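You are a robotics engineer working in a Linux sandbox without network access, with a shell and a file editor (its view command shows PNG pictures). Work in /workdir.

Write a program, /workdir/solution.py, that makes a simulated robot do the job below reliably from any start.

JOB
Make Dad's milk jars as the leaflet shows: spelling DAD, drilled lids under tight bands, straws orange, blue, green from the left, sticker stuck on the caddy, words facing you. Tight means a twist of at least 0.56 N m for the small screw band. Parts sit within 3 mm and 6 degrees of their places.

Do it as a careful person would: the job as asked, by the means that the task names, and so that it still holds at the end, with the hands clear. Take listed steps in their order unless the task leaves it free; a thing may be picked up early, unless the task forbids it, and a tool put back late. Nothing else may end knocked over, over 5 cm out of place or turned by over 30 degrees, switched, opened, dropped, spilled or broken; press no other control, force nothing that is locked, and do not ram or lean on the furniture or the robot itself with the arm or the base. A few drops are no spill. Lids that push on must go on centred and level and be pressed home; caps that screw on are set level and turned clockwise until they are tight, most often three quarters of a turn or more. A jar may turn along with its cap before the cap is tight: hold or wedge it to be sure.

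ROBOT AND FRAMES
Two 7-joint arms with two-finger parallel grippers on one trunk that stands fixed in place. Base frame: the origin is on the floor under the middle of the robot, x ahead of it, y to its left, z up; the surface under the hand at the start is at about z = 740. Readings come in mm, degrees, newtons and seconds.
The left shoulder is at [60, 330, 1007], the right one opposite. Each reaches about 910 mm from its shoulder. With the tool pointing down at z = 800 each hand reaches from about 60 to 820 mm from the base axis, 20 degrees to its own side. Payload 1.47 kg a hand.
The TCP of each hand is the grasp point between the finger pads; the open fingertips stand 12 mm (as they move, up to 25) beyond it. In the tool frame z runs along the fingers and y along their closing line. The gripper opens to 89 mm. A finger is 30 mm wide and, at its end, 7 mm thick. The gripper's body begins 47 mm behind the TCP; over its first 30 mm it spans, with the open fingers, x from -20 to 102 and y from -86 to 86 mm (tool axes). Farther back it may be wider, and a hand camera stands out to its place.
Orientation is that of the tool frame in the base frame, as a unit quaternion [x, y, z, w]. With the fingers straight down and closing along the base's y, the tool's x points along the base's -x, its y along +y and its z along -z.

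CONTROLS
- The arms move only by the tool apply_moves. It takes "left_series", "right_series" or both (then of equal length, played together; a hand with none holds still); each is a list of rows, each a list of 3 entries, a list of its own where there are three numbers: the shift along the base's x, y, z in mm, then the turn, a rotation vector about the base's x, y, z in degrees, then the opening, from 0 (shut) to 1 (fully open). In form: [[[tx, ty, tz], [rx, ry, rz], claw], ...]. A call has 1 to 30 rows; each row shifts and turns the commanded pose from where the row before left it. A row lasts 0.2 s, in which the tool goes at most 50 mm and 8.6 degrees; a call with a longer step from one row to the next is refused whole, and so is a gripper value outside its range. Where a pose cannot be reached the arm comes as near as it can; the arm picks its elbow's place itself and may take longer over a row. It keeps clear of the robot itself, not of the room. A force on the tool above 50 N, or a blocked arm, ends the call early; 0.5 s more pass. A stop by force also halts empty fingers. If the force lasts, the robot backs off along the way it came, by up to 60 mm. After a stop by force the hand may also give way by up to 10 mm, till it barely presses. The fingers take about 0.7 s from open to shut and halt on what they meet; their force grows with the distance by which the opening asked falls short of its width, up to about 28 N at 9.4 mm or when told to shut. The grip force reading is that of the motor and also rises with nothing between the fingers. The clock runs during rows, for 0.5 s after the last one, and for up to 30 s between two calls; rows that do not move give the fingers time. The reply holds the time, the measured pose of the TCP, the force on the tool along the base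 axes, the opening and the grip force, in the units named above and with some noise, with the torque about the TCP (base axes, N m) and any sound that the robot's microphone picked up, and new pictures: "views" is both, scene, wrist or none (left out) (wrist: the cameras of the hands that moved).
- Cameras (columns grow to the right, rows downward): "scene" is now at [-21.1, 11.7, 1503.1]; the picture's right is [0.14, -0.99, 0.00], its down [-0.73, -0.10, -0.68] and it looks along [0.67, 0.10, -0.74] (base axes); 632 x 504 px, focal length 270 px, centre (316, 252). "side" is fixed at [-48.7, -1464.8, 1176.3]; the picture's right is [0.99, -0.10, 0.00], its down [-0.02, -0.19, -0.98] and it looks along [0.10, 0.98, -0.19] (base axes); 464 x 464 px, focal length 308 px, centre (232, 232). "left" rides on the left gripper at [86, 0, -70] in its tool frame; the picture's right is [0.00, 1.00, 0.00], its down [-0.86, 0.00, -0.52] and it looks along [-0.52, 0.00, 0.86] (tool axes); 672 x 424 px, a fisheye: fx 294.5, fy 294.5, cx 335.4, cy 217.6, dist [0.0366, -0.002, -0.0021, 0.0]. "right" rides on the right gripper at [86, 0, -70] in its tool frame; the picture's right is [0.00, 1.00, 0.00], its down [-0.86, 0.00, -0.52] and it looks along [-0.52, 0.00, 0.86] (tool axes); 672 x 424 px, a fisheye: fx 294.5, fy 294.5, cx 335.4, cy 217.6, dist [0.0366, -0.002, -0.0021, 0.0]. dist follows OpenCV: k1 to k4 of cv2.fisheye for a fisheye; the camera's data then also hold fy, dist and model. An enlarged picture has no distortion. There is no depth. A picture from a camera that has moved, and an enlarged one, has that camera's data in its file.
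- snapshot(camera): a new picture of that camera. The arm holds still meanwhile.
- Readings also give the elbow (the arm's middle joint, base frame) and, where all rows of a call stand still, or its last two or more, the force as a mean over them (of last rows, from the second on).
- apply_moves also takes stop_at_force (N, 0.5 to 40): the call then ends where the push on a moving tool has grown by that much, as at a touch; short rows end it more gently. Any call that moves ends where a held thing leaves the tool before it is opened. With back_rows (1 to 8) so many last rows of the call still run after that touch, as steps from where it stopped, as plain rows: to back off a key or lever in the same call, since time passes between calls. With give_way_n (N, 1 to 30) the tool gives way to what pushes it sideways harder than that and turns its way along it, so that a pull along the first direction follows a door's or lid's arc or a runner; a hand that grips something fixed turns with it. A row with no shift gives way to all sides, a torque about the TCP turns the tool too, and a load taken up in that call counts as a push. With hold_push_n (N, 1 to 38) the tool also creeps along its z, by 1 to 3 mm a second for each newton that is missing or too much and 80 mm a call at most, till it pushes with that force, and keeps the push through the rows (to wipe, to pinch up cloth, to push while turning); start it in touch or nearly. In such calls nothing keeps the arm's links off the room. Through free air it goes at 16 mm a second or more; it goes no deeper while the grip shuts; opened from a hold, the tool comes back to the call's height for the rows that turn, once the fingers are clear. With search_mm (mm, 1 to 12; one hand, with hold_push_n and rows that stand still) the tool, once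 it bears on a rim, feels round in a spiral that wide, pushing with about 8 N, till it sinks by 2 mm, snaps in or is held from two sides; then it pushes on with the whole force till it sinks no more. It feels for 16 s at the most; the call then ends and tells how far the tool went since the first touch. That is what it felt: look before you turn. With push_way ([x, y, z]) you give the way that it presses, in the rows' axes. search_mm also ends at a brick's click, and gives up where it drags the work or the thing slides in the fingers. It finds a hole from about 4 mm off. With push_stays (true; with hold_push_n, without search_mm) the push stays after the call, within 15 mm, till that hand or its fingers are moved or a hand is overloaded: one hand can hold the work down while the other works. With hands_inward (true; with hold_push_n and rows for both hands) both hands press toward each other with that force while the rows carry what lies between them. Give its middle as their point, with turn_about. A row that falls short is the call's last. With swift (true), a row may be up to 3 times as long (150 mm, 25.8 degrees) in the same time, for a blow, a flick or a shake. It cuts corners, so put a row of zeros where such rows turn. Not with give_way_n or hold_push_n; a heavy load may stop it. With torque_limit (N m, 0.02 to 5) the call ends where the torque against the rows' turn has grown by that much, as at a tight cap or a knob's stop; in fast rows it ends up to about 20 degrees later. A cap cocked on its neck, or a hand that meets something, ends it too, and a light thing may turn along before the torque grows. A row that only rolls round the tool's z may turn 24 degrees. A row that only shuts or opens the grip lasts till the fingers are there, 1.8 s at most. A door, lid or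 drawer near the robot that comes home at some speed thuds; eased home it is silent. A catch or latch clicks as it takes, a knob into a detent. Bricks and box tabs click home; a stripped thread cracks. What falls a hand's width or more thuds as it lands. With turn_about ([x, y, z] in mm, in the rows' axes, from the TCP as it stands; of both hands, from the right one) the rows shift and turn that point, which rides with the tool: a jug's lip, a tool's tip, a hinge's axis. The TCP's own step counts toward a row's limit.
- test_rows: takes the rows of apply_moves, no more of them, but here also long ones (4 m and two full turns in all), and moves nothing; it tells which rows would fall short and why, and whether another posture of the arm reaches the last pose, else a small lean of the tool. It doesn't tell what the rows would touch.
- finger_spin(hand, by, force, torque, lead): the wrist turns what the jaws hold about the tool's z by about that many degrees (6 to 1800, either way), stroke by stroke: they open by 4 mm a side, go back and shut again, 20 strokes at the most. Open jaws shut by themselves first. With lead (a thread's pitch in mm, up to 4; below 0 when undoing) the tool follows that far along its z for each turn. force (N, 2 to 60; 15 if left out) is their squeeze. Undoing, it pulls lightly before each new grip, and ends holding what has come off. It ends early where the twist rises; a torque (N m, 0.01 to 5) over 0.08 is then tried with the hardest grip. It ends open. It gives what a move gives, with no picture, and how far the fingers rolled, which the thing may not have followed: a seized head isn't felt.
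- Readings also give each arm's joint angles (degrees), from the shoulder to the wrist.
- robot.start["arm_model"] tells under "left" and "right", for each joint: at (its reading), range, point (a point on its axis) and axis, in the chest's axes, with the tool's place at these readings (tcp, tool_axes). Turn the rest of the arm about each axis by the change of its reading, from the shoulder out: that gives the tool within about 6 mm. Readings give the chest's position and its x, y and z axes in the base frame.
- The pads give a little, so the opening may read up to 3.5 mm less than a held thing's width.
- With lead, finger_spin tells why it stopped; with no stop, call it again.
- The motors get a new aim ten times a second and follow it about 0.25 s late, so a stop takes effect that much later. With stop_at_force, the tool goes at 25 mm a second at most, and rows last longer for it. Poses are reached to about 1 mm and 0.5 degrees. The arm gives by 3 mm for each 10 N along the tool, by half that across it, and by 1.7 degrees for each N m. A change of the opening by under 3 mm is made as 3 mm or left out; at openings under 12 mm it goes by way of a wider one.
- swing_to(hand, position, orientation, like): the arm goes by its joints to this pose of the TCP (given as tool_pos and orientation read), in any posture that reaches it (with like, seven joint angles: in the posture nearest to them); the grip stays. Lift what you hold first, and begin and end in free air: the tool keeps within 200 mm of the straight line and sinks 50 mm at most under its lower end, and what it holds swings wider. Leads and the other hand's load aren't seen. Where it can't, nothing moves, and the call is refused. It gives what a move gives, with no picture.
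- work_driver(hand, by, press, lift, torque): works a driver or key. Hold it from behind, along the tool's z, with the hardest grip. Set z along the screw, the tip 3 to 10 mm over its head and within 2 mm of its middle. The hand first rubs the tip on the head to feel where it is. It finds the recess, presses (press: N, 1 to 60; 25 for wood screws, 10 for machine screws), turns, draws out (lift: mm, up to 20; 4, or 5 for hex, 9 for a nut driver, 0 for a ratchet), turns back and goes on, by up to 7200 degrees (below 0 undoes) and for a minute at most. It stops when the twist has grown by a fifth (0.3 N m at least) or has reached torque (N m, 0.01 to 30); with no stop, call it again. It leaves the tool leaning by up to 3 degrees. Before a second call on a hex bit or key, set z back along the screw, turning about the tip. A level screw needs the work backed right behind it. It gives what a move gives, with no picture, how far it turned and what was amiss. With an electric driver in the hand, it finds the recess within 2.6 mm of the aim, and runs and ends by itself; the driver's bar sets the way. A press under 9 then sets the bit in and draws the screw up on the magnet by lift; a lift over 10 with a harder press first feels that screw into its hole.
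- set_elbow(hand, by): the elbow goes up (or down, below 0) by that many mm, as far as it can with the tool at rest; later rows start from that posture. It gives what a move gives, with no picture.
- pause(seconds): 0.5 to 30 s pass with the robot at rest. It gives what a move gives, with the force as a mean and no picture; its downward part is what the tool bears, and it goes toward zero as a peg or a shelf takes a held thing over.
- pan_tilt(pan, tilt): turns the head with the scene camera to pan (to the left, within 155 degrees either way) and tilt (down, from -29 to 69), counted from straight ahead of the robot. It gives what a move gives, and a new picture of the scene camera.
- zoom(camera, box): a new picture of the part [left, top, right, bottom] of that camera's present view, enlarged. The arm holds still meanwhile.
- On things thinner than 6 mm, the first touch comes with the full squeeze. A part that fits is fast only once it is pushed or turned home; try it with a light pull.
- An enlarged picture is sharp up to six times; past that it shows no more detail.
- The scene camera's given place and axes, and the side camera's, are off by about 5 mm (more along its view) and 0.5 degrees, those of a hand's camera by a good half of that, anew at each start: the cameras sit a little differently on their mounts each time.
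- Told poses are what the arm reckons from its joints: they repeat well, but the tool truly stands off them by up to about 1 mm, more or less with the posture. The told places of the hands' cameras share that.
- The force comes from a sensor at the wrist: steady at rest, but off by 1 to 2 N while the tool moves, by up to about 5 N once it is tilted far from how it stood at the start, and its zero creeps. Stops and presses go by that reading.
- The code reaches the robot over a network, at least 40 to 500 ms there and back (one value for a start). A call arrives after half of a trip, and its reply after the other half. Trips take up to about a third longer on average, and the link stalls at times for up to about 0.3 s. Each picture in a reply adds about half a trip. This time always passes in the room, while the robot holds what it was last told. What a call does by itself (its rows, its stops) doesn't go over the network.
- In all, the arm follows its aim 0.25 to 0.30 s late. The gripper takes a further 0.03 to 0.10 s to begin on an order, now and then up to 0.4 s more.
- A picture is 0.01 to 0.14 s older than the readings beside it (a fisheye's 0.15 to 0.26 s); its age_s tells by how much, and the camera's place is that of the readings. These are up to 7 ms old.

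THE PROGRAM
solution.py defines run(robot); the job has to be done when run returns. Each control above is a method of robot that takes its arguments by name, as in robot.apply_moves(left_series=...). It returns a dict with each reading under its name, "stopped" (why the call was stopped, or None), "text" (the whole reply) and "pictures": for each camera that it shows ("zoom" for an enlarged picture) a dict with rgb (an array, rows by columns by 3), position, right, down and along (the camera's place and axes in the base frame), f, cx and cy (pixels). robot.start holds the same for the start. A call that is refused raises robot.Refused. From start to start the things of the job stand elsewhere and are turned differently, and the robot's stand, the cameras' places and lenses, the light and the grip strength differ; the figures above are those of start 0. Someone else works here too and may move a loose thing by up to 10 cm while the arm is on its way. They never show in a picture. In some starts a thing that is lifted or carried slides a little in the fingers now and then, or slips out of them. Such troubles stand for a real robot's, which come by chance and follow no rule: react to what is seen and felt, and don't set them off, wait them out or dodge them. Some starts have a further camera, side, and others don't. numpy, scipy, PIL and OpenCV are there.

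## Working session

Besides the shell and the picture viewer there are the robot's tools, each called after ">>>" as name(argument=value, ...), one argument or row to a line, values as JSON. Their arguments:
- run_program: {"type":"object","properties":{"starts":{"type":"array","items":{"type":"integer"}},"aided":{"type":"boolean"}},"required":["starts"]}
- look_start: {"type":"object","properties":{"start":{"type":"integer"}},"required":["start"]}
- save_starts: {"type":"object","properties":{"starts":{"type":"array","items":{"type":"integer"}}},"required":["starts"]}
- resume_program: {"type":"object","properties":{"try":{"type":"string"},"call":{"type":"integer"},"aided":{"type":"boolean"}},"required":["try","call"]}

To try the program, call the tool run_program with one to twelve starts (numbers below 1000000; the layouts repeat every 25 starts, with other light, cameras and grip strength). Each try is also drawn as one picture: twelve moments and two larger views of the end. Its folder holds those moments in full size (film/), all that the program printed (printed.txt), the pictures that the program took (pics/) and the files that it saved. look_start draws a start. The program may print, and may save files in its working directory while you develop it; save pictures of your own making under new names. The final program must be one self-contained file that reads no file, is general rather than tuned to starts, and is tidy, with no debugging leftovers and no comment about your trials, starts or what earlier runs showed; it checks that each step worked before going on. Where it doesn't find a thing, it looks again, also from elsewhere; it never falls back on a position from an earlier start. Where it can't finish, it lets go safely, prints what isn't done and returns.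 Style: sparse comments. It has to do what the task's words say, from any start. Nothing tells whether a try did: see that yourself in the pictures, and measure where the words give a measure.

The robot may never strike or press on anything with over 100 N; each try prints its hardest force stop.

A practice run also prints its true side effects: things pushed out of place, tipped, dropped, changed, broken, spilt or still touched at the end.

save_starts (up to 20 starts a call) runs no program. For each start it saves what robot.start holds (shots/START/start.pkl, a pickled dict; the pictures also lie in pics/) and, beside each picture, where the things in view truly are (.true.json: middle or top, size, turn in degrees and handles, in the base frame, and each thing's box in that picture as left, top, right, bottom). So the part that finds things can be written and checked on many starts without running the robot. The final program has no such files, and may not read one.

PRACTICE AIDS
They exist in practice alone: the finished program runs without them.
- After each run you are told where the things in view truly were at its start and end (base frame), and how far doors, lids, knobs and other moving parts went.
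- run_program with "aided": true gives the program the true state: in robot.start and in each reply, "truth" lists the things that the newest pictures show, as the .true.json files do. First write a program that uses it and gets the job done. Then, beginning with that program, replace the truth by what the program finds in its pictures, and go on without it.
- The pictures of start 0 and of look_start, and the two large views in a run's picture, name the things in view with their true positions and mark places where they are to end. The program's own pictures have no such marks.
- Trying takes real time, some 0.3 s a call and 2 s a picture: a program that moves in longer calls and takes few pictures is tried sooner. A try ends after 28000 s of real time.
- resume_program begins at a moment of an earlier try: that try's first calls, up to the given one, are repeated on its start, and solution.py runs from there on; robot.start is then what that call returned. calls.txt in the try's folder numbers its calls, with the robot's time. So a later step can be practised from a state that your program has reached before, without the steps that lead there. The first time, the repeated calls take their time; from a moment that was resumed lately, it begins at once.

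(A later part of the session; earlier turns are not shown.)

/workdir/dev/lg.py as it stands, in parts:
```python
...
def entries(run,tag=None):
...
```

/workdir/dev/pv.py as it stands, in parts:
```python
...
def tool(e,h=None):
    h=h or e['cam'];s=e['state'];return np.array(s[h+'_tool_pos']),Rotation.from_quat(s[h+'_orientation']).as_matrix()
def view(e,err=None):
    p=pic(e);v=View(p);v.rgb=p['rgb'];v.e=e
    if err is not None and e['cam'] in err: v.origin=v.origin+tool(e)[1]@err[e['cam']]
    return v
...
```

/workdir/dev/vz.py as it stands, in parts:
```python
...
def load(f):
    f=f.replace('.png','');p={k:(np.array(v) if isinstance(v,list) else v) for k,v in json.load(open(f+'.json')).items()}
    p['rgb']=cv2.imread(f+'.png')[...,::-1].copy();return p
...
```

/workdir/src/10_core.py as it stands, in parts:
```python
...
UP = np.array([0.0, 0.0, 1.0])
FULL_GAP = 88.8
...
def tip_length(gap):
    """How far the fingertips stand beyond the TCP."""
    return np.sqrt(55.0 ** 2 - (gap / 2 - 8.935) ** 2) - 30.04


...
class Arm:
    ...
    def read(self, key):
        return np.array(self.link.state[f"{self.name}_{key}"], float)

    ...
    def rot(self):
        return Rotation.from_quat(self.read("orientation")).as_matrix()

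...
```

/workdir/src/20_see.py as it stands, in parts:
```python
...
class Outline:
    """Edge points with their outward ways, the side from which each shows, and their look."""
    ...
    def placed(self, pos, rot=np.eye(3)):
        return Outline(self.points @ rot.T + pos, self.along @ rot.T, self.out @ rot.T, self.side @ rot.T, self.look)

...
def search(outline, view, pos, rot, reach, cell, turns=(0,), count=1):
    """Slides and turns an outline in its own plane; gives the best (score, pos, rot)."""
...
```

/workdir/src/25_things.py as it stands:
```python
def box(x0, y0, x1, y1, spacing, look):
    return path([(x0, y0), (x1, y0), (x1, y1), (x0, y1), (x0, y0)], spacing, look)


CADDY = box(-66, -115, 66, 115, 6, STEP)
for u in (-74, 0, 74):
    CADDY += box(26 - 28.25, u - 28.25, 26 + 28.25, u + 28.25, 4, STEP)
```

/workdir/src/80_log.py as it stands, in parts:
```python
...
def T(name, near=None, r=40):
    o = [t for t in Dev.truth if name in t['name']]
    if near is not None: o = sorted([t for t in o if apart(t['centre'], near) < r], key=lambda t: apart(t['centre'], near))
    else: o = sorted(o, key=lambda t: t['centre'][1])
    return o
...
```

View /workdir/pics/m.png

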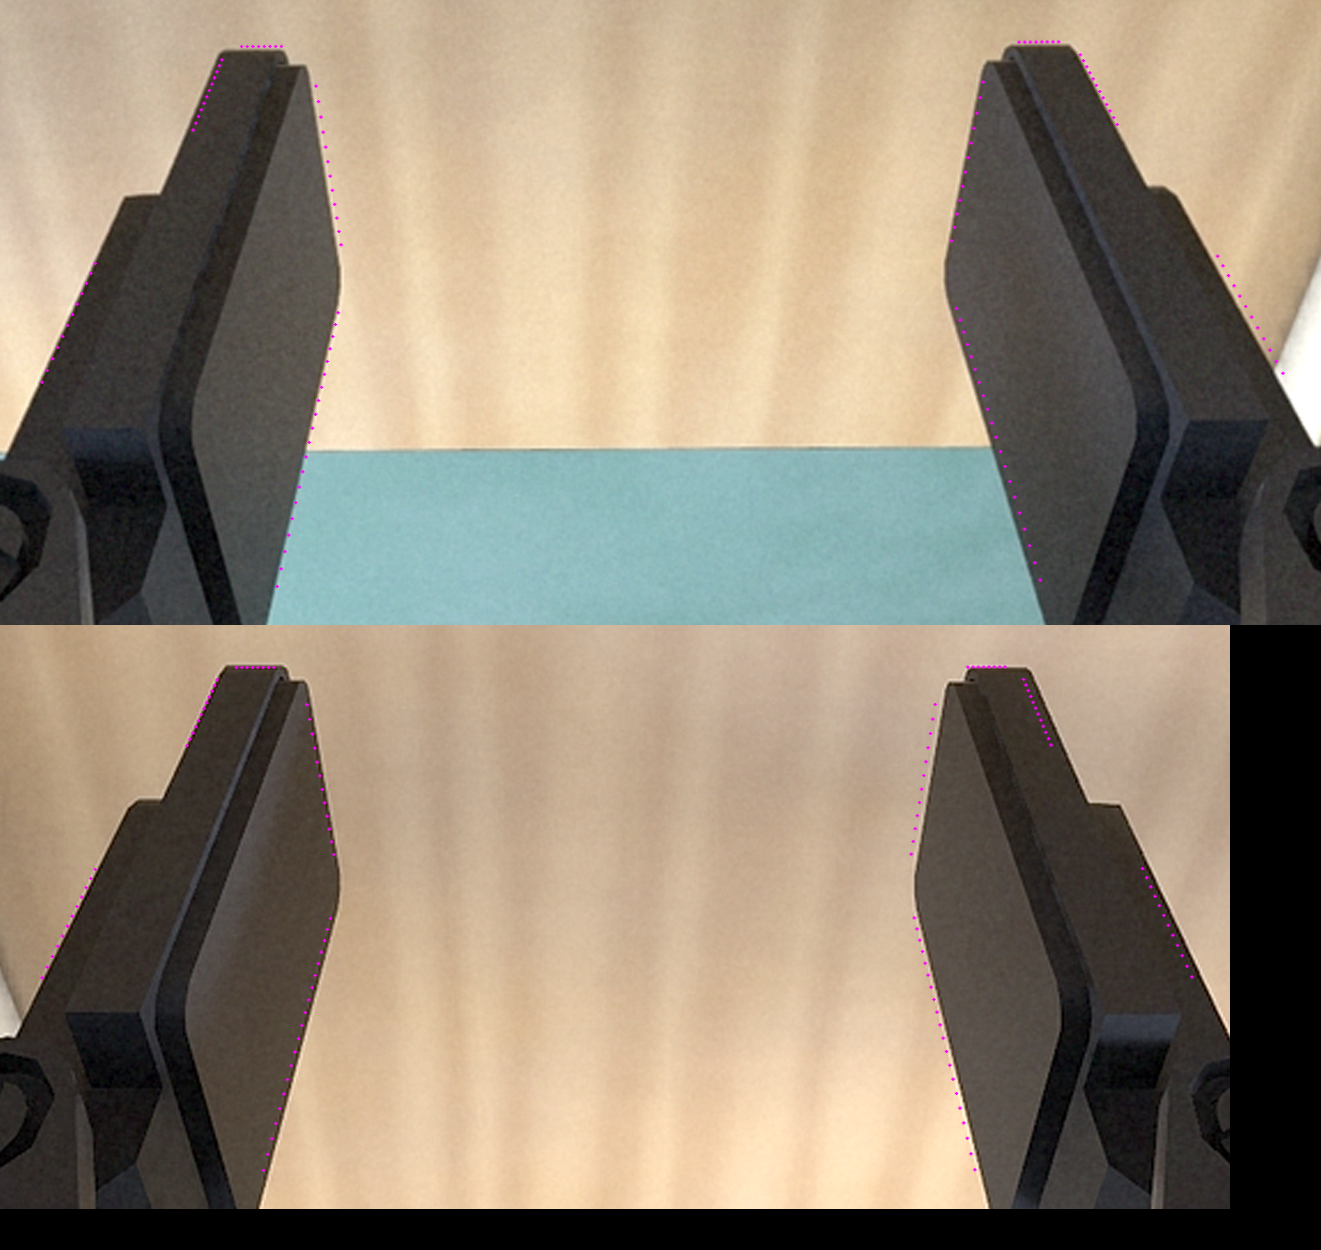

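```bash
cd /workdir; cat >> src/25_things.py <<'E'


def fingers(gap):
    """The fingers' silhouette for their own camera, about the middle of the tips."""
    def edge(start, end, out):
        return Outline(np.linspace(start, end, 14), np.subtract(end, start) / 10, out, (1, 0, -1), DARK)

    halves = []
    for s in (1, -1):
        y = s * gap / 2
        halves.append(edge((14.3, y + 3 * s, -0.65), (14.3, y + 6.3 * s, -0.65), UP)
                      + edge((15, y + 7.4 * s, -3), (15, y + 7.4 * s, -12), (0, s, 0))
                      + edge((7.5, y + 14.1 * s, -19), (7.5, y + 14.1 * s, -30), (0, s, 0))
                      + edge((10, y, -1.4), (-10, y, -1.4), (0, -s, 0))
                      + edge((-14.5, y, -5), (-14.5, y, -30), (0, -s, 0)))
    return halves[0] + halves[1]


def find_fingers(view, pos, rot, gap):
    """How far from their told place the fingers seem to be, with a score."""
    tips = pos + tip_length(gap) * rot[:, 2]
    ray = (tips - view.origin) / np.linalg.norm(tips - view.origin)
    frame = np.c_[rot[:, 1], np.cross(ray, rot[:, 1]), ray]
    shape = fingers(gap).placed(0, frame.T @ rot)
    _, found, _ = max((search(shape, view, tips + depth * ray, frame, 12, 0.4)[0] for depth in range(-9, 10, 2)),
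                      key=lambda hit: hit[0])
    score, found, _ = fit(shape, [view], found, frame, (5, 5, 5, 0, 0, 0))
    return score, found - tips
E
cat >> dev/pv.py <<'E'
_err={}
def lens(r):
    if r not in _err:
        _err[r]={}
        for e in entries(r,'fingers'):
            p,R=tool(e);s,d=find_fingers(view(e),p,R,min(FULL_GAP,e['state'][e['cam']+'_finger_gap']));_err[r][e['cam']]=-R.T@d;_err[r][e['cam']+'_s']=s
    return _err[r]
def views(r,tag): return [view(e,lens(r)) for e in entries(r,tag)]
E
cat > dev/t3.py <<'E'
exec(open('/workdir/dev/cal.py').read().split("if __name__")[0])
cal=pickle.load(open('/workdir/dev/cal.pkl','rb'));D=[]
for (r,h),x in cal.items():
    eff=x[:3]+np.cross(np.radians(x[3:]),[-86,0,90]);D.append(lens(r)[h]-eff);print(r[-3:],h[0],'%.2f'%lens(r)[h+'_s'],lens(r)[h],D[-1])
print(np.mean(D,0),np.std(D,0));print(lens('022_start10'),lens('022_start6'))
E
python3 dev/t3.py
```

```text
104 l 0.81 [-3.03 -2.96  1.37] [ 0.66  0.17 -0.66]
104 r 0.86 [-0.37  0.8  -4.2 ] [-0.14 -0.41 -0.25]
112 l 0.84 [ 3.    0.57 -4.31] [-0.05 -0.35 -0.1 ]
112 r 0.87 [2.12 4.83 2.68] [-0.11  0.27  0.  ]
102 l 0.87 [-0.18  0.42  1.56] [-0.46 -0.42  0.07]
102 r 0.87 [-3.31  0.53 -0.42] [ 0.03  0.23 -0.32]
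105 l 0.86 [ 2.92 -2.56 -1.28] [ 0.51 -0.1   0.86]
105 r 0.84 [-1.49 -0.15 -2.39] [-0.76 -0.46 -0.37]
107 l 0.86 [0.64 0.99 1.94] [ 0.33  0.5  -0.78]
107 r 0.87 [-4.   -0.31  2.43] [-0.15 -0.47 -0.95]
111 l 0.86 [1.67 0.37 1.52] [ 0.81 -0.56 -0.3 ]
111 r 0.85 [-2.49 -3.57 -0.27] [-0.9  -0.21  0.34]
113 l 0.86 [1.36 1.09 1.53] [-0.24  0.69  0.4 ]
113 r 0.86 [ 3.19 -0.43 -2.92] [ 0.38 -0.65 -0.05]
114 l 0.84 [ 1.28  2.3  -6.02] [ 0.94  0.11 -1.22]
114 r 0.85 [-2.19 -0.44 -3.56] [-0.66 -0.24  0.49]
115 l 0.85 [-2.33  4.62  0.75] [ 0.58 -0.    0.2 ]
115 r 0.87 [-3.85 -2.09  0.37] [-0.12 -0.39  1.11]
118 l 0.83 [-2.35  1.13 -2.74] [ 0.24  0.73 -0.25]
118 r 0.84 [ 2.14 -4.08 -2.14] [ 0.16 -0.8   0.23]
119 l 0.88 [-2.26 -1.16 -1.33] [-0.78 -0.01  0.37]
119 r 0.83 [-1.05  0.51 -1.35] [ 0.54  0.59 -1.38]
120 l 0.84 [1.24 2.47 2.45] [ 0.68 -0.18 -0.05]
120 r 0.83 [ 2.42 -1.98 -1.04] [-0.86 -0.61  0.16]
122 l 0.86 [-3.64 -3.46  1.66] [ 0.27 -0.71  0.59]
124 l 0.86 [-0.96  1.15 -1.6 ] [-1.05  0.18 -0.29]
124 r 0.86 [-1.02 -3.5   1.06] [0.58 0.08 0.21]
[ 0.02 -0.11 -0.07] [0.57 0.43 0.57]
{'left': array([ 0.51, -1.73,  2.23]), 'left_s': 0.6730932347006754, 'right': array([ 1.93,  0.45, -3.52]), 'right_s': 0.7834771472630049} {'left': array([-2.24,  0.37,  1.57]), 'left_s': 0.7319797579812298, 'right': array([-0.29,  1.07,  1.64]), 'right_s': 0.7118106793947456}
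```

```bash
cd /workdir && ls && ls src dev && cat src/10_core.py
```

```text
__pycache__
b.sh
dev
mont.py
pics
runs
shots
solution.py
src
start0
truth.py
dev:
a1.py
c1.py
cal.pkl
cal.py
e1.py
e10.py
e2.py
e3.py
e4.py
e5.py
e6.py
e7.py
e8.py
e9.py
kin.py
lg.py
lib0.py
post.py
pv.py
s1.py
s2.py
t.py
t1.py
t2.py
t3.py
vz.py

src:
10_core.py
20_see.py
25_things.py
80_log.py
"""Makes Dad's milk jars: caddy, sticker, jars, lids, bands and straws, in the leaflet's order."""
import functools

import cv2
import numpy as np
from scipy.spatial.transform import Rotation

UP = np.array([0.0, 0.0, 1.0])
FULL_GAP = 88.8
TABLE = 740.0
TRAY = 746.0


class Trouble(Exception):
    """A step did not go as it should."""


# ---------------------------------------------------------------- geometry

def rz(angle):
    return Rotation.from_euler("z", angle, degrees=True).as_matrix()


def ry(angle):
    return Rotation.from_euler("y", angle, degrees=True).as_matrix()


def wrap(angle):
    return (angle + 180.0) % 360.0 - 180.0


def way(angle):
    return rz(angle)[:, 0]


def at(point, z):
    return np.array([point[0], point[1], z], float)


def apart(a, b):
    return float(np.hypot(a[0] - b[0], a[1] - b[1]))


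def down(heading):
    """Fingers straight down, the hand's camera on the side of this heading."""
    return rz(heading) @ np.diag([1.0, -1.0, -1.0])


def leaning(toward, lean, roll):
    """Fingers leaning toward a heading; roll 0 has the camera on top, 90 on the left."""
    return rz(toward) @ ry(-lean) @ down(roll)


def tip_length(gap):
    """How far the fingertips stand beyond the TCP."""
    return np.sqrt(55.0 ** 2 - (gap / 2 - 8.935) ** 2) - 30.04


# ---------------------------------------------------------------- cameras

class View:
    """A picture with the camera that took it."""

    def __init__(self, picture):
        self.image = cv2.GaussianBlur(np.log(picture["rgb"].astype(np.float32) + 12), (0, 0), 0.8)
        self.origin = np.array(picture["position"], float)
        self.axes = np.array([picture[key] for key in ("right", "down", "along")], float).T
        self.f = picture["f"]
        self.centre = np.array([picture["cx"], picture["cy"]])
        self.dist = picture["dist"] if picture.get("model") == "fisheye" else None

    def project(self, points):
        local = (np.asarray(points, float) - self.origin) @ self.axes
        flat, depth = local[..., :2], local[..., 2:]
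        if self.dist is None:
            return self.centre + self.f * flat / np.maximum(depth, 1e-3)
        radius = np.linalg.norm(flat, axis=-1, keepdims=True) + 1e-9
        angle = np.arctan2(radius, depth)
        bent = angle * (1 + sum(k * angle ** (2 * i + 2) for i, k in enumerate(self.dist)))
        return self.centre + self.f * flat * bent / radius

    def sample(self, pixels):
        """Log colours at rows of pixels; not a number outside the picture."""
        return cv2.remap(self.image, pixels.astype(np.float32), None, cv2.INTER_LINEAR, borderValue=(np.nan,) * 3)

    def pixel_size(self, point):
        return float(np.linalg.norm(point - self.origin) / self.f)

    def box(self, middle, radius):
        """The part of the picture that shows a ball of this radius."""
        x, y = self.project(middle)
        half = radius / self.pixel_size(middle)
        height, width = self.image.shape[:2]
        x, y = np.clip(x, 10, width - 10), np.clip(y, 10, height - 10)
        return [float(v) for v in (max(0, x - half), max(0, y - half), min(width, x + half), min(height, y + half))]


# ---------------------------------------------------------------- the robot

class Link:
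    """Calls the robot and keeps its newest readings."""

    def __init__(self, robot):
        self.robot = robot
        self.state = robot.start

    def call(self, control, **arguments):
        try:
            reply = getattr(self.robot, control)(**arguments)
        except self.robot.Refused as refusal:
            raise Trouble(f"{control} was refused: {refusal}")
        if "left_tool_pos" in reply:
            self.state = reply
        return reply

    def picture(self, camera, box=None):
        if box is None:
            return View(self.call("snapshot", camera=camera)["pictures"][camera])
        return View(self.call("zoom", camera=camera, box=box)["pictures"]["zoom"])


class Head:
    def __init__(self, link):
        self.link = link
        self.whole = View(link.call("pan_tilt", pan=0, tilt=50)["pictures"]["scene"])

    def look(self, middle, radius):
        return self.link.picture("scene", self.whole.box(middle, radius))


class Arm:
    def __init__(self, link, name):
        self.link, self.name = link, name
        self.sign = 1 if name == "left" else -1
        self.shoulder = np.array([60.0, 330.0 * self.sign, 1007.0])
        self.opening = min(self.gap, FULL_GAP)
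        self.lens = link.picture(name)
        self.lens.origin = self.rot.T @ (self.lens.origin - self.pos)
        self.lens.axes = self.rot.T @ self.lens.axes
        self.lens_error = np.zeros(3)

    def read(self, key):
        return np.array(self.link.state[f"{self.name}_{key}"], float)

    @property
    def pos(self):
        return self.read("tool_pos")

    @property
    def rot(self):
        return Rotation.from_quat(self.read("orientation")).as_matrix()

    @property
    def gap(self):
        return float(self.read("finger_gap"))

    @property
    def heading(self):
        return float(np.degrees(np.arctan2(self.rot[1, 0], self.rot[0, 0])))

    def bearing(self, point):
        return float(np.degrees(np.arctan2(*(point - self.shoulder)[1::-1])))

    def within_reach(self, point):
        """The point, drawn toward the shoulder as far as a hand that points down needs it."""
        out = at(point - self.shoulder, 0)
        limit = 68.0 + np.sqrt(648.0 ** 2 - (point[2] - 760.0) ** 2)
        return point - out * max(0.0, 1 - limit / np.linalg.norm(out))

    def look(self, middle=None, radius=None):
        box = None if middle is None else self.lens.box(self.rot.T @ (middle - self.pos), radius)
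        view = self.link.picture(self.name, box)
        view.origin += self.rot @ self.lens_error
        return view

    def play(self, shifts, turns, **options):
        """Runs rows; tells whether they were stopped."""
        rows = [[list(map(float, s)), list(map(float, t)), self.opening / FULL_GAP] for s, t in zip(shifts, turns)]
        for first in range(0, len(rows), 30):
            if self.link.call("apply_moves", **{f"{self.name}_series": rows[first:first + 30]}, **options)["stopped"]:
                return True
        return False

    def shift(self, by=(0, 0, 0), turn=0.0, rows=1, **options):
        return self.play([np.array(by) / rows] * rows, [UP * turn / rows] * rows, **options)

    def grip(self, gap):
        self.opening = float(np.clip(gap, 0, FULL_GAP))
        self.shift()
        return self.gap

    def move(self, pos=None, rot=None, gap=None, step=45.0, **options):
        """Goes straight to a pose, easing in and out; tells whether a stop that was asked for ended the move."""
        pos = self.pos if pos is None else np.asarray(pos, float)
        rot = self.rot if rot is None else rot
        self.opening = self.opening if gap is None else gap
        change = rot @ self.rot.T
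        spin = np.degrees(np.arctan2(change[1, 0] - change[0, 1], change[0, 0] + change[1, 1]))
        wrist = self.read("joint angles")[6] + self.sign * (spin - self.bearing(pos) + self.bearing(self.pos))
        if abs(spin) > 45 and abs(wrist) > 180:
            spin -= 360 * np.sign(spin)
        tilt = Rotation.from_matrix(rz(-spin) @ change).as_rotvec()
        rows = max(np.linalg.norm(pos - self.pos) / step, (abs(spin) + np.degrees(np.linalg.norm(tilt))) / 8)
        share = np.linspace(0, 1, max(1, int(np.ceil(rows * 1.5))) + 1)
        share = share * share * (3 - 2 * share)
        path = Rotation.from_rotvec(np.outer(share, UP * np.radians(spin))) * Rotation.from_rotvec(np.outer(share, tilt))
        turns = (path[1:] * path[:-1].inv()).as_rotvec(degrees=True)
        if self.play(np.outer(np.diff(share), pos - self.pos), turns, **options):
            if "stop_at_force" in options:
                return True
            raise Trouble(f"the {self.name} hand was stopped: {self.link.state['stopped']}")
        if 3 < np.linalg.norm(pos - self.pos) < 25 and not options:
            self.shift(pos - self.pos)
        self.check_pose(pos, rot)
        return False

    def check_pose(self, pos, rot):
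        if np.linalg.norm(pos - self.pos) > 6 or np.degrees(Rotation.from_matrix(rot @ self.rot.T).magnitude()) > 4:
            raise Trouble(f"the {self.name} hand did not reach {np.round(pos)}")

    def settle(self, pos, rot, within=0.6, **options):
        """Moves, then works off what the joints' friction has left."""
        self.move(pos, rot, **options)
        for _ in range(4):
            error, turn = pos - self.pos, Rotation.from_matrix(rot @ self.rot.T).as_rotvec(degrees=True)
            if np.linalg.norm(error) < within and np.linalg.norm(turn) < 0.35:
                break
            self.play([0.7 * error], [0.7 * turn])

    def swing(self, pos, heading):
        """Goes by the joints to a pose with the fingers down, in the arm's plain posture."""
        bearing = self.bearing(pos)
        like = [-self.sign * bearing, 10.0, 0.0, 110.0, 0.0, 60.0, self.sign * wrap(heading - bearing)]
        self.link.call("swing_to", hand=self.name, position=pos.tolist(), like=like,
                       orientation=Rotation.from_matrix(down(heading)).as_quat().tolist())
        self.check_pose(pos, down(heading))

    def park(self):
        self.swing(np.array([300.0, 500.0 * self.sign, 1000.0]), 90.0 * self.sign)
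```

```bash
cd /workdir && cat src/20_see.py src/25_things.py src/80_log.py b.sh
```

```text
# ---------------------------------------------------------------- matching outlines

# What an edge looks like: any step, darker inside, less yellow inside, or a bright line.
STEP, DARK, PALE, LINE = range(4)
SLIDES = (50, 50, 0.5, 0, 0, 0)
LIES = (50, 50, 0.5, 0, 0, 20)


class Outline:
    """Edge points with their outward ways, the side from which each shows, and their look."""

    def __init__(self, points, along, out, side, look):
        self.points = np.array(points, float)
        self.along, self.out, self.side = (np.broadcast_to(v, self.points.shape) for v in (along, out, side))
        self.look = np.broadcast_to(look, len(self.points))

    def parts(self):
        return self.points, self.along, self.out, self.side, self.look

    def __add__(self, other):
        return Outline(*map(np.concatenate, zip(self.parts(), other.parts())))

    def placed(self, pos, rot=np.eye(3)):
        return Outline(self.points @ rot.T + pos, self.along @ rot.T, self.out @ rot.T, self.side @ rot.T, self.look)

    def seen_from(self, origin):
        shows = np.sum(self.side * (origin - self.points), axis=1) > 0
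        return Outline(*(part[shows] for part in self.parts()))


def path(corners, spacing, look, side=UP):
    """An outline along corners that run anticlockwise as seen from its side."""
    corners = np.array(corners, float)
    corners = np.pad(corners, ((0, 0), (0, 3 - corners.shape[1])))
    legs = np.diff(corners, axis=0)
    length = np.r_[0, np.cumsum(np.linalg.norm(legs, axis=1))]
    count = max(1, round(length[-1] / spacing))
    marks = (np.arange(count) + 0.5) * length[-1] / count
    leg = np.searchsorted(length, marks) - 1
    along = legs[leg] / np.diff(length)[leg, None]
    return Outline(corners[leg] + along * (marks - length[leg])[:, None], along, np.cross(along, side), side, look)


def circle(radius, z, look, half=None):
    """A level circle; of a silhouette only the "near" or the "far" half shows."""
    angle = np.linspace(0, 2 * np.pi, int(12 + 2.5 * radius), endpoint=False)
    out = np.c_[np.cos(angle), np.sin(angle), 0 * angle]
    return Outline(radius * out + z * UP, np.cross(UP, out), out, {None: UP, "near": out, "far": -out}[half], look)


def flanks(radius, low, high, toward, look):
    """The two sides of an upright cylinder, seen from a level offset."""
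    bearing = np.degrees(np.arctan2(toward[1], toward[0]))
    spread = np.degrees(np.arccos(min(1.0, radius / np.hypot(*toward[:2]))))
    heights = np.outer(np.linspace(low, high, 20), UP)
    left, right = (Outline(radius * way(a) + heights, UP, way(a), way(bearing), look)
                   for a in (bearing - spread, bearing + spread))
    return left + right


def contrast(inside, on, outside, look):
    step = outside - inside
    if look == STEP:
        return np.sqrt(np.mean(step ** 2, axis=-1)) + np.abs(step[..., 0] - step[..., 2])
    if look == DARK:
        return 0.5 * step.mean(axis=-1)
    if look == PALE:
        return 2 * (step[..., 0] - step[..., 2])
    return 0.5 * (on - np.maximum(inside, outside)).mean(axis=-1)


def saturated(strength):
    strength = np.maximum(np.nan_to_num(strength), 0)
    return strength / (strength + 0.06)


def across(outline, spot):
    """Where the outline's points lie under a projection, and the outward ways there."""
    points = spot(outline.points)
    normal = (spot(outline.points + 0.1 * outline.along) - points) @ [[0, 1], [-1, 0]]
    normal *= np.sign(np.sum(normal * (spot(outline.points + 0.1 * outline.out) - points), axis=1))[:, None]
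    return points, normal / (np.linalg.norm(normal, axis=1, keepdims=True) + 1e-12)


def search(outline, view, pos, rot, reach, cell, turns=(0,), count=1):
    """Slides and turns an outline in its own plane; gives the best (score, pos, rot)."""
    cell = max(cell, view.pixel_size(pos))
    eye = rot.T @ (view.origin - pos)

    def spot(points):
        return (eye + (points - eye) * eye[2] / (eye[2] - points[:, 2:]))[:, :2] / cell

    shapes = [outline.placed(0, rz(turn)).seen_from(eye) for turn in turns]
    spots = [across(shape, spot) for shape in shapes]
    steps = int(np.ceil(np.asarray(reach) / cell))
    half = steps + int(max(np.abs(points).max() for points, _ in spots)) + 3
    grid = np.arange(-half, half + 0.6, 0.5) * cell - cell / 4
    plane = pos + grid[None, :, None] * rot[:, 0] + grid[:, None, None] * rot[:, 1]
    flat = cv2.resize(view.sample(view.project(plane)), None, fx=0.5, fy=0.5, interpolation=cv2.INTER_AREA)

    def moved(by):
        return cv2.warpAffine(flat, np.c_[np.eye(2), -by], flat.shape[1::-1], borderValue=(np.nan,) * 3)

    @functools.lru_cache(None)
    def evidence(look, sector):
        normal, tangent = 1.5 * way(22.5 * sector)[:2], 1.5 * way(22.5 * sector + 90)[:2]
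        strength = contrast(moved(-normal), flat, moved(normal), look)
        clutter = contrast(moved(-tangent), flat, moved(tangent), look)
        return saturated(strength - np.abs(clutter))

    scores = np.zeros((len(turns), 2 * steps + 1, 2 * steps + 1), np.float32)
    for score, shape, (points, normal) in zip(scores, shapes, spots):
        sectors = np.round(np.degrees(np.arctan2(normal[:, 1], normal[:, 0])) / 22.5).astype(int) % 16
        for (x, y), look, sector in zip(np.round(points).astype(int) + half, shape.look, sectors):
            score += evidence(look, sector)[y - steps:y + steps + 1, x - steps:x + steps + 1] / len(points)
    found = []
    for _ in range(count):
        turn, y, x = np.unravel_index(scores.argmax(), scores.shape)
        found.append((float(scores.max()), pos + rot[:, :2] @ [x - steps, y - steps] * cell, rot @ rz(turns[turn])))
        near = int(35 / cell)
        scores[:, max(0, y - near):y + near, max(0, x - near):x + near] = 0
    return found


def edges(outline, view, width):
    """For each point, how many pixels outward its edge lies, and how clear it is."""
    points, normal = across(outline, view.project)
    offsets = np.linspace(-2.5 * width, 2.5 * width, 31)
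    pixels = points[:, None] + offsets[:, None] * normal[:, None]
    strength = np.zeros(pixels.shape[:2])
    for look in set(outline.look):
        these = outline.look == look
        span = max(1.5, width / 2, 0.8 / view.pixel_size(outline.points[0]) if look == LINE else 0)
        step = span * normal[these, None]
        strength[these] = contrast(*(view.sample(pixels[these] + k * step) for k in (-1, 0, 1)), look)
    shown = np.isfinite(strength).all(axis=1)
    strength = np.maximum(np.nan_to_num(strength), 0)
    weight = strength ** 3 * np.exp(-0.5 * (offsets / width) ** 2) + 1e-12
    offset = weight @ offsets / weight.sum(axis=1)
    peak = saturated(strength[:, 11:20].max(axis=1) - 0.5 * np.median(strength, axis=1))
    return points, normal, offset, shown * peak * np.exp(-0.5 * (offset / width) ** 2)


def fit(outline, views, pos, rot, slack, blur=1.0):
    """Draws an outline onto the edges in the views; slack is its freedom in its own axes (mm, degrees)."""
    def posed(change):
        change = change * slack
        return pos + rot @ change[:3], rot @ Rotation.from_rotvec(change[3:], degrees=True).as_matrix()

    change, clear = np.zeros(6), []
    for share in np.repeat([1.0, 0.6, 0.35, 0.2], 4):
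        normal_matrix, pull, clear = np.eye(6), -change, []
        for view in views:
            now, now_rot = posed(change)
            shape = outline.seen_from(now_rot.T @ (view.origin - now))
            width = max(1.6, share * blur / view.pixel_size(now))
            points, normal, offset, weight = edges(shape.placed(now, now_rot), view, width)
            nudged = [shape.placed(*posed(change + 1e-3 * axis)).points for axis in np.eye(6)]
            slope = np.sum((view.project(nudged) - points) * normal, axis=2) / 1e-3
            normal_matrix += (slope * weight ** 2) @ slope.T / 4
            pull += (slope * weight ** 2) @ offset / 4
            clear.append(weight.mean())
        change += np.linalg.solve(normal_matrix, pull)
    return (float(np.mean(clear)), *posed(change))


def box(x0, y0, x1, y1, spacing, look):
    return path([(x0, y0), (x1, y0), (x1, y1), (x0, y1), (x0, y0)], spacing, look)


CADDY = box(-66, -115, 66, 115, 6, STEP)
for u in (-74, 0, 74):
    CADDY += box(26 - 28.25, u - 28.25, 26 + 28.25, u + 28.25, 4, STEP)


def fingers(gap):
    """The fingers' silhouette for their own camera, about the middle of the tips."""
    def edge(start, end, out):
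        return Outline(np.linspace(start, end, 14), np.subtract(end, start) / 10, out, (1, 0, -1), DARK)

    halves = []
    for s in (1, -1):
        y = s * gap / 2
        halves.append(edge((14.3, y + 3 * s, -0.65), (14.3, y + 6.3 * s, -0.65), UP)
                      + edge((15, y + 7.4 * s, -3), (15, y + 7.4 * s, -12), (0, s, 0))
                      + edge((7.5, y + 14.1 * s, -19), (7.5, y + 14.1 * s, -30), (0, s, 0))
                      + edge((10, y, -1.4), (-10, y, -1.4), (0, -s, 0))
                      + edge((-14.5, y, -5), (-14.5, y, -30), (0, -s, 0)))
    return halves[0] + halves[1]


def find_fingers(view, pos, rot, gap):
    """How far from their told place the fingers seem to be, with a score."""
    tips = pos + tip_length(gap) * rot[:, 2]
    ray = (tips - view.origin) / np.linalg.norm(tips - view.origin)
    frame = np.c_[rot[:, 1], np.cross(ray, rot[:, 1]), ray]
    shape = fingers(gap).placed(0, frame.T @ rot)
    _, found, _ = max((search(shape, view, tips + depth * ray, frame, 12, 0.4)[0] for depth in range(-9, 10, 2)),
                      key=lambda hit: hit[0])
    score, found, _ = fit(shape, [view], found, frame, (5, 5, 5, 0, 0, 0))
    return score, found - tips


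# ================= DEV ONLY
import json, time, os
np.set_printoptions(precision=2, suppress=True, linewidth=200)
class Dev:
    n = 0; tag = ''; truth = []; known = {}; t0 = time.time()
_call = Link.call
def _logged(self, control, **k):
    r = _call(self, control, **k)
    Dev.n += 1
    if r.get('stopped') and 'stop_at_force' not in k: print('   #%d %s stopped: %s' % (Dev.n, control, r['stopped'][:150]))
    for l in r.get('text', '').split('\n'):
        if any(w in l for w in ('sound', 'heard', 'thud', 'click', 'crack')): print('   #%d SOUND %s' % (Dev.n, l))
    if r.get('pictures'):
        Dev.truth = r.get('truth', [])
        s = self.state
        with open('log.jsonl', 'a') as f:
            f.write(json.dumps(dict(n=Dev.n, tag=Dev.tag, cam=k.get('camera', 'scene'), name=list(r['pictures'])[0], truth=Dev.truth, time=s['time'],
                state={k: v for k, v in s.items() if k.startswith(('left', 'right'))})) + '\n')
    return r
Link.call = _logged
def T(name, near=None, r=40):
    o = [t for t in Dev.truth if name in t['name']]
    if near is not None: o = sorted([t for t in o if apart(t['centre'], near) < r], key=lambda t: apart(t['centre'], near))
    else: o = sorted(o, key=lambda t: t['centre'][1])
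    return o
def ts(t): return '%s yaw %d tilt %d z %s' % (t['centre'][:2], t['yaw'], t['tilt'], t['foot_top_z'])
def say(*a): print('#%d %ds' % (Dev.n, time.time() - Dev.t0), *a)
def sh(a, tag=''): say(tag, a.name, a.pos, 'hd %.1f' % a.heading, 'F', a.read('contact_force'), 'T', a.read('torque'), 'gap', a.gap, a.read('gripper_force'), 'q', a.read('joint angles').round().astype(int))
#!/bin/bash
cat "$@" > /workdir/solution.py; python3 -m py_compile /workdir/solution.py
```

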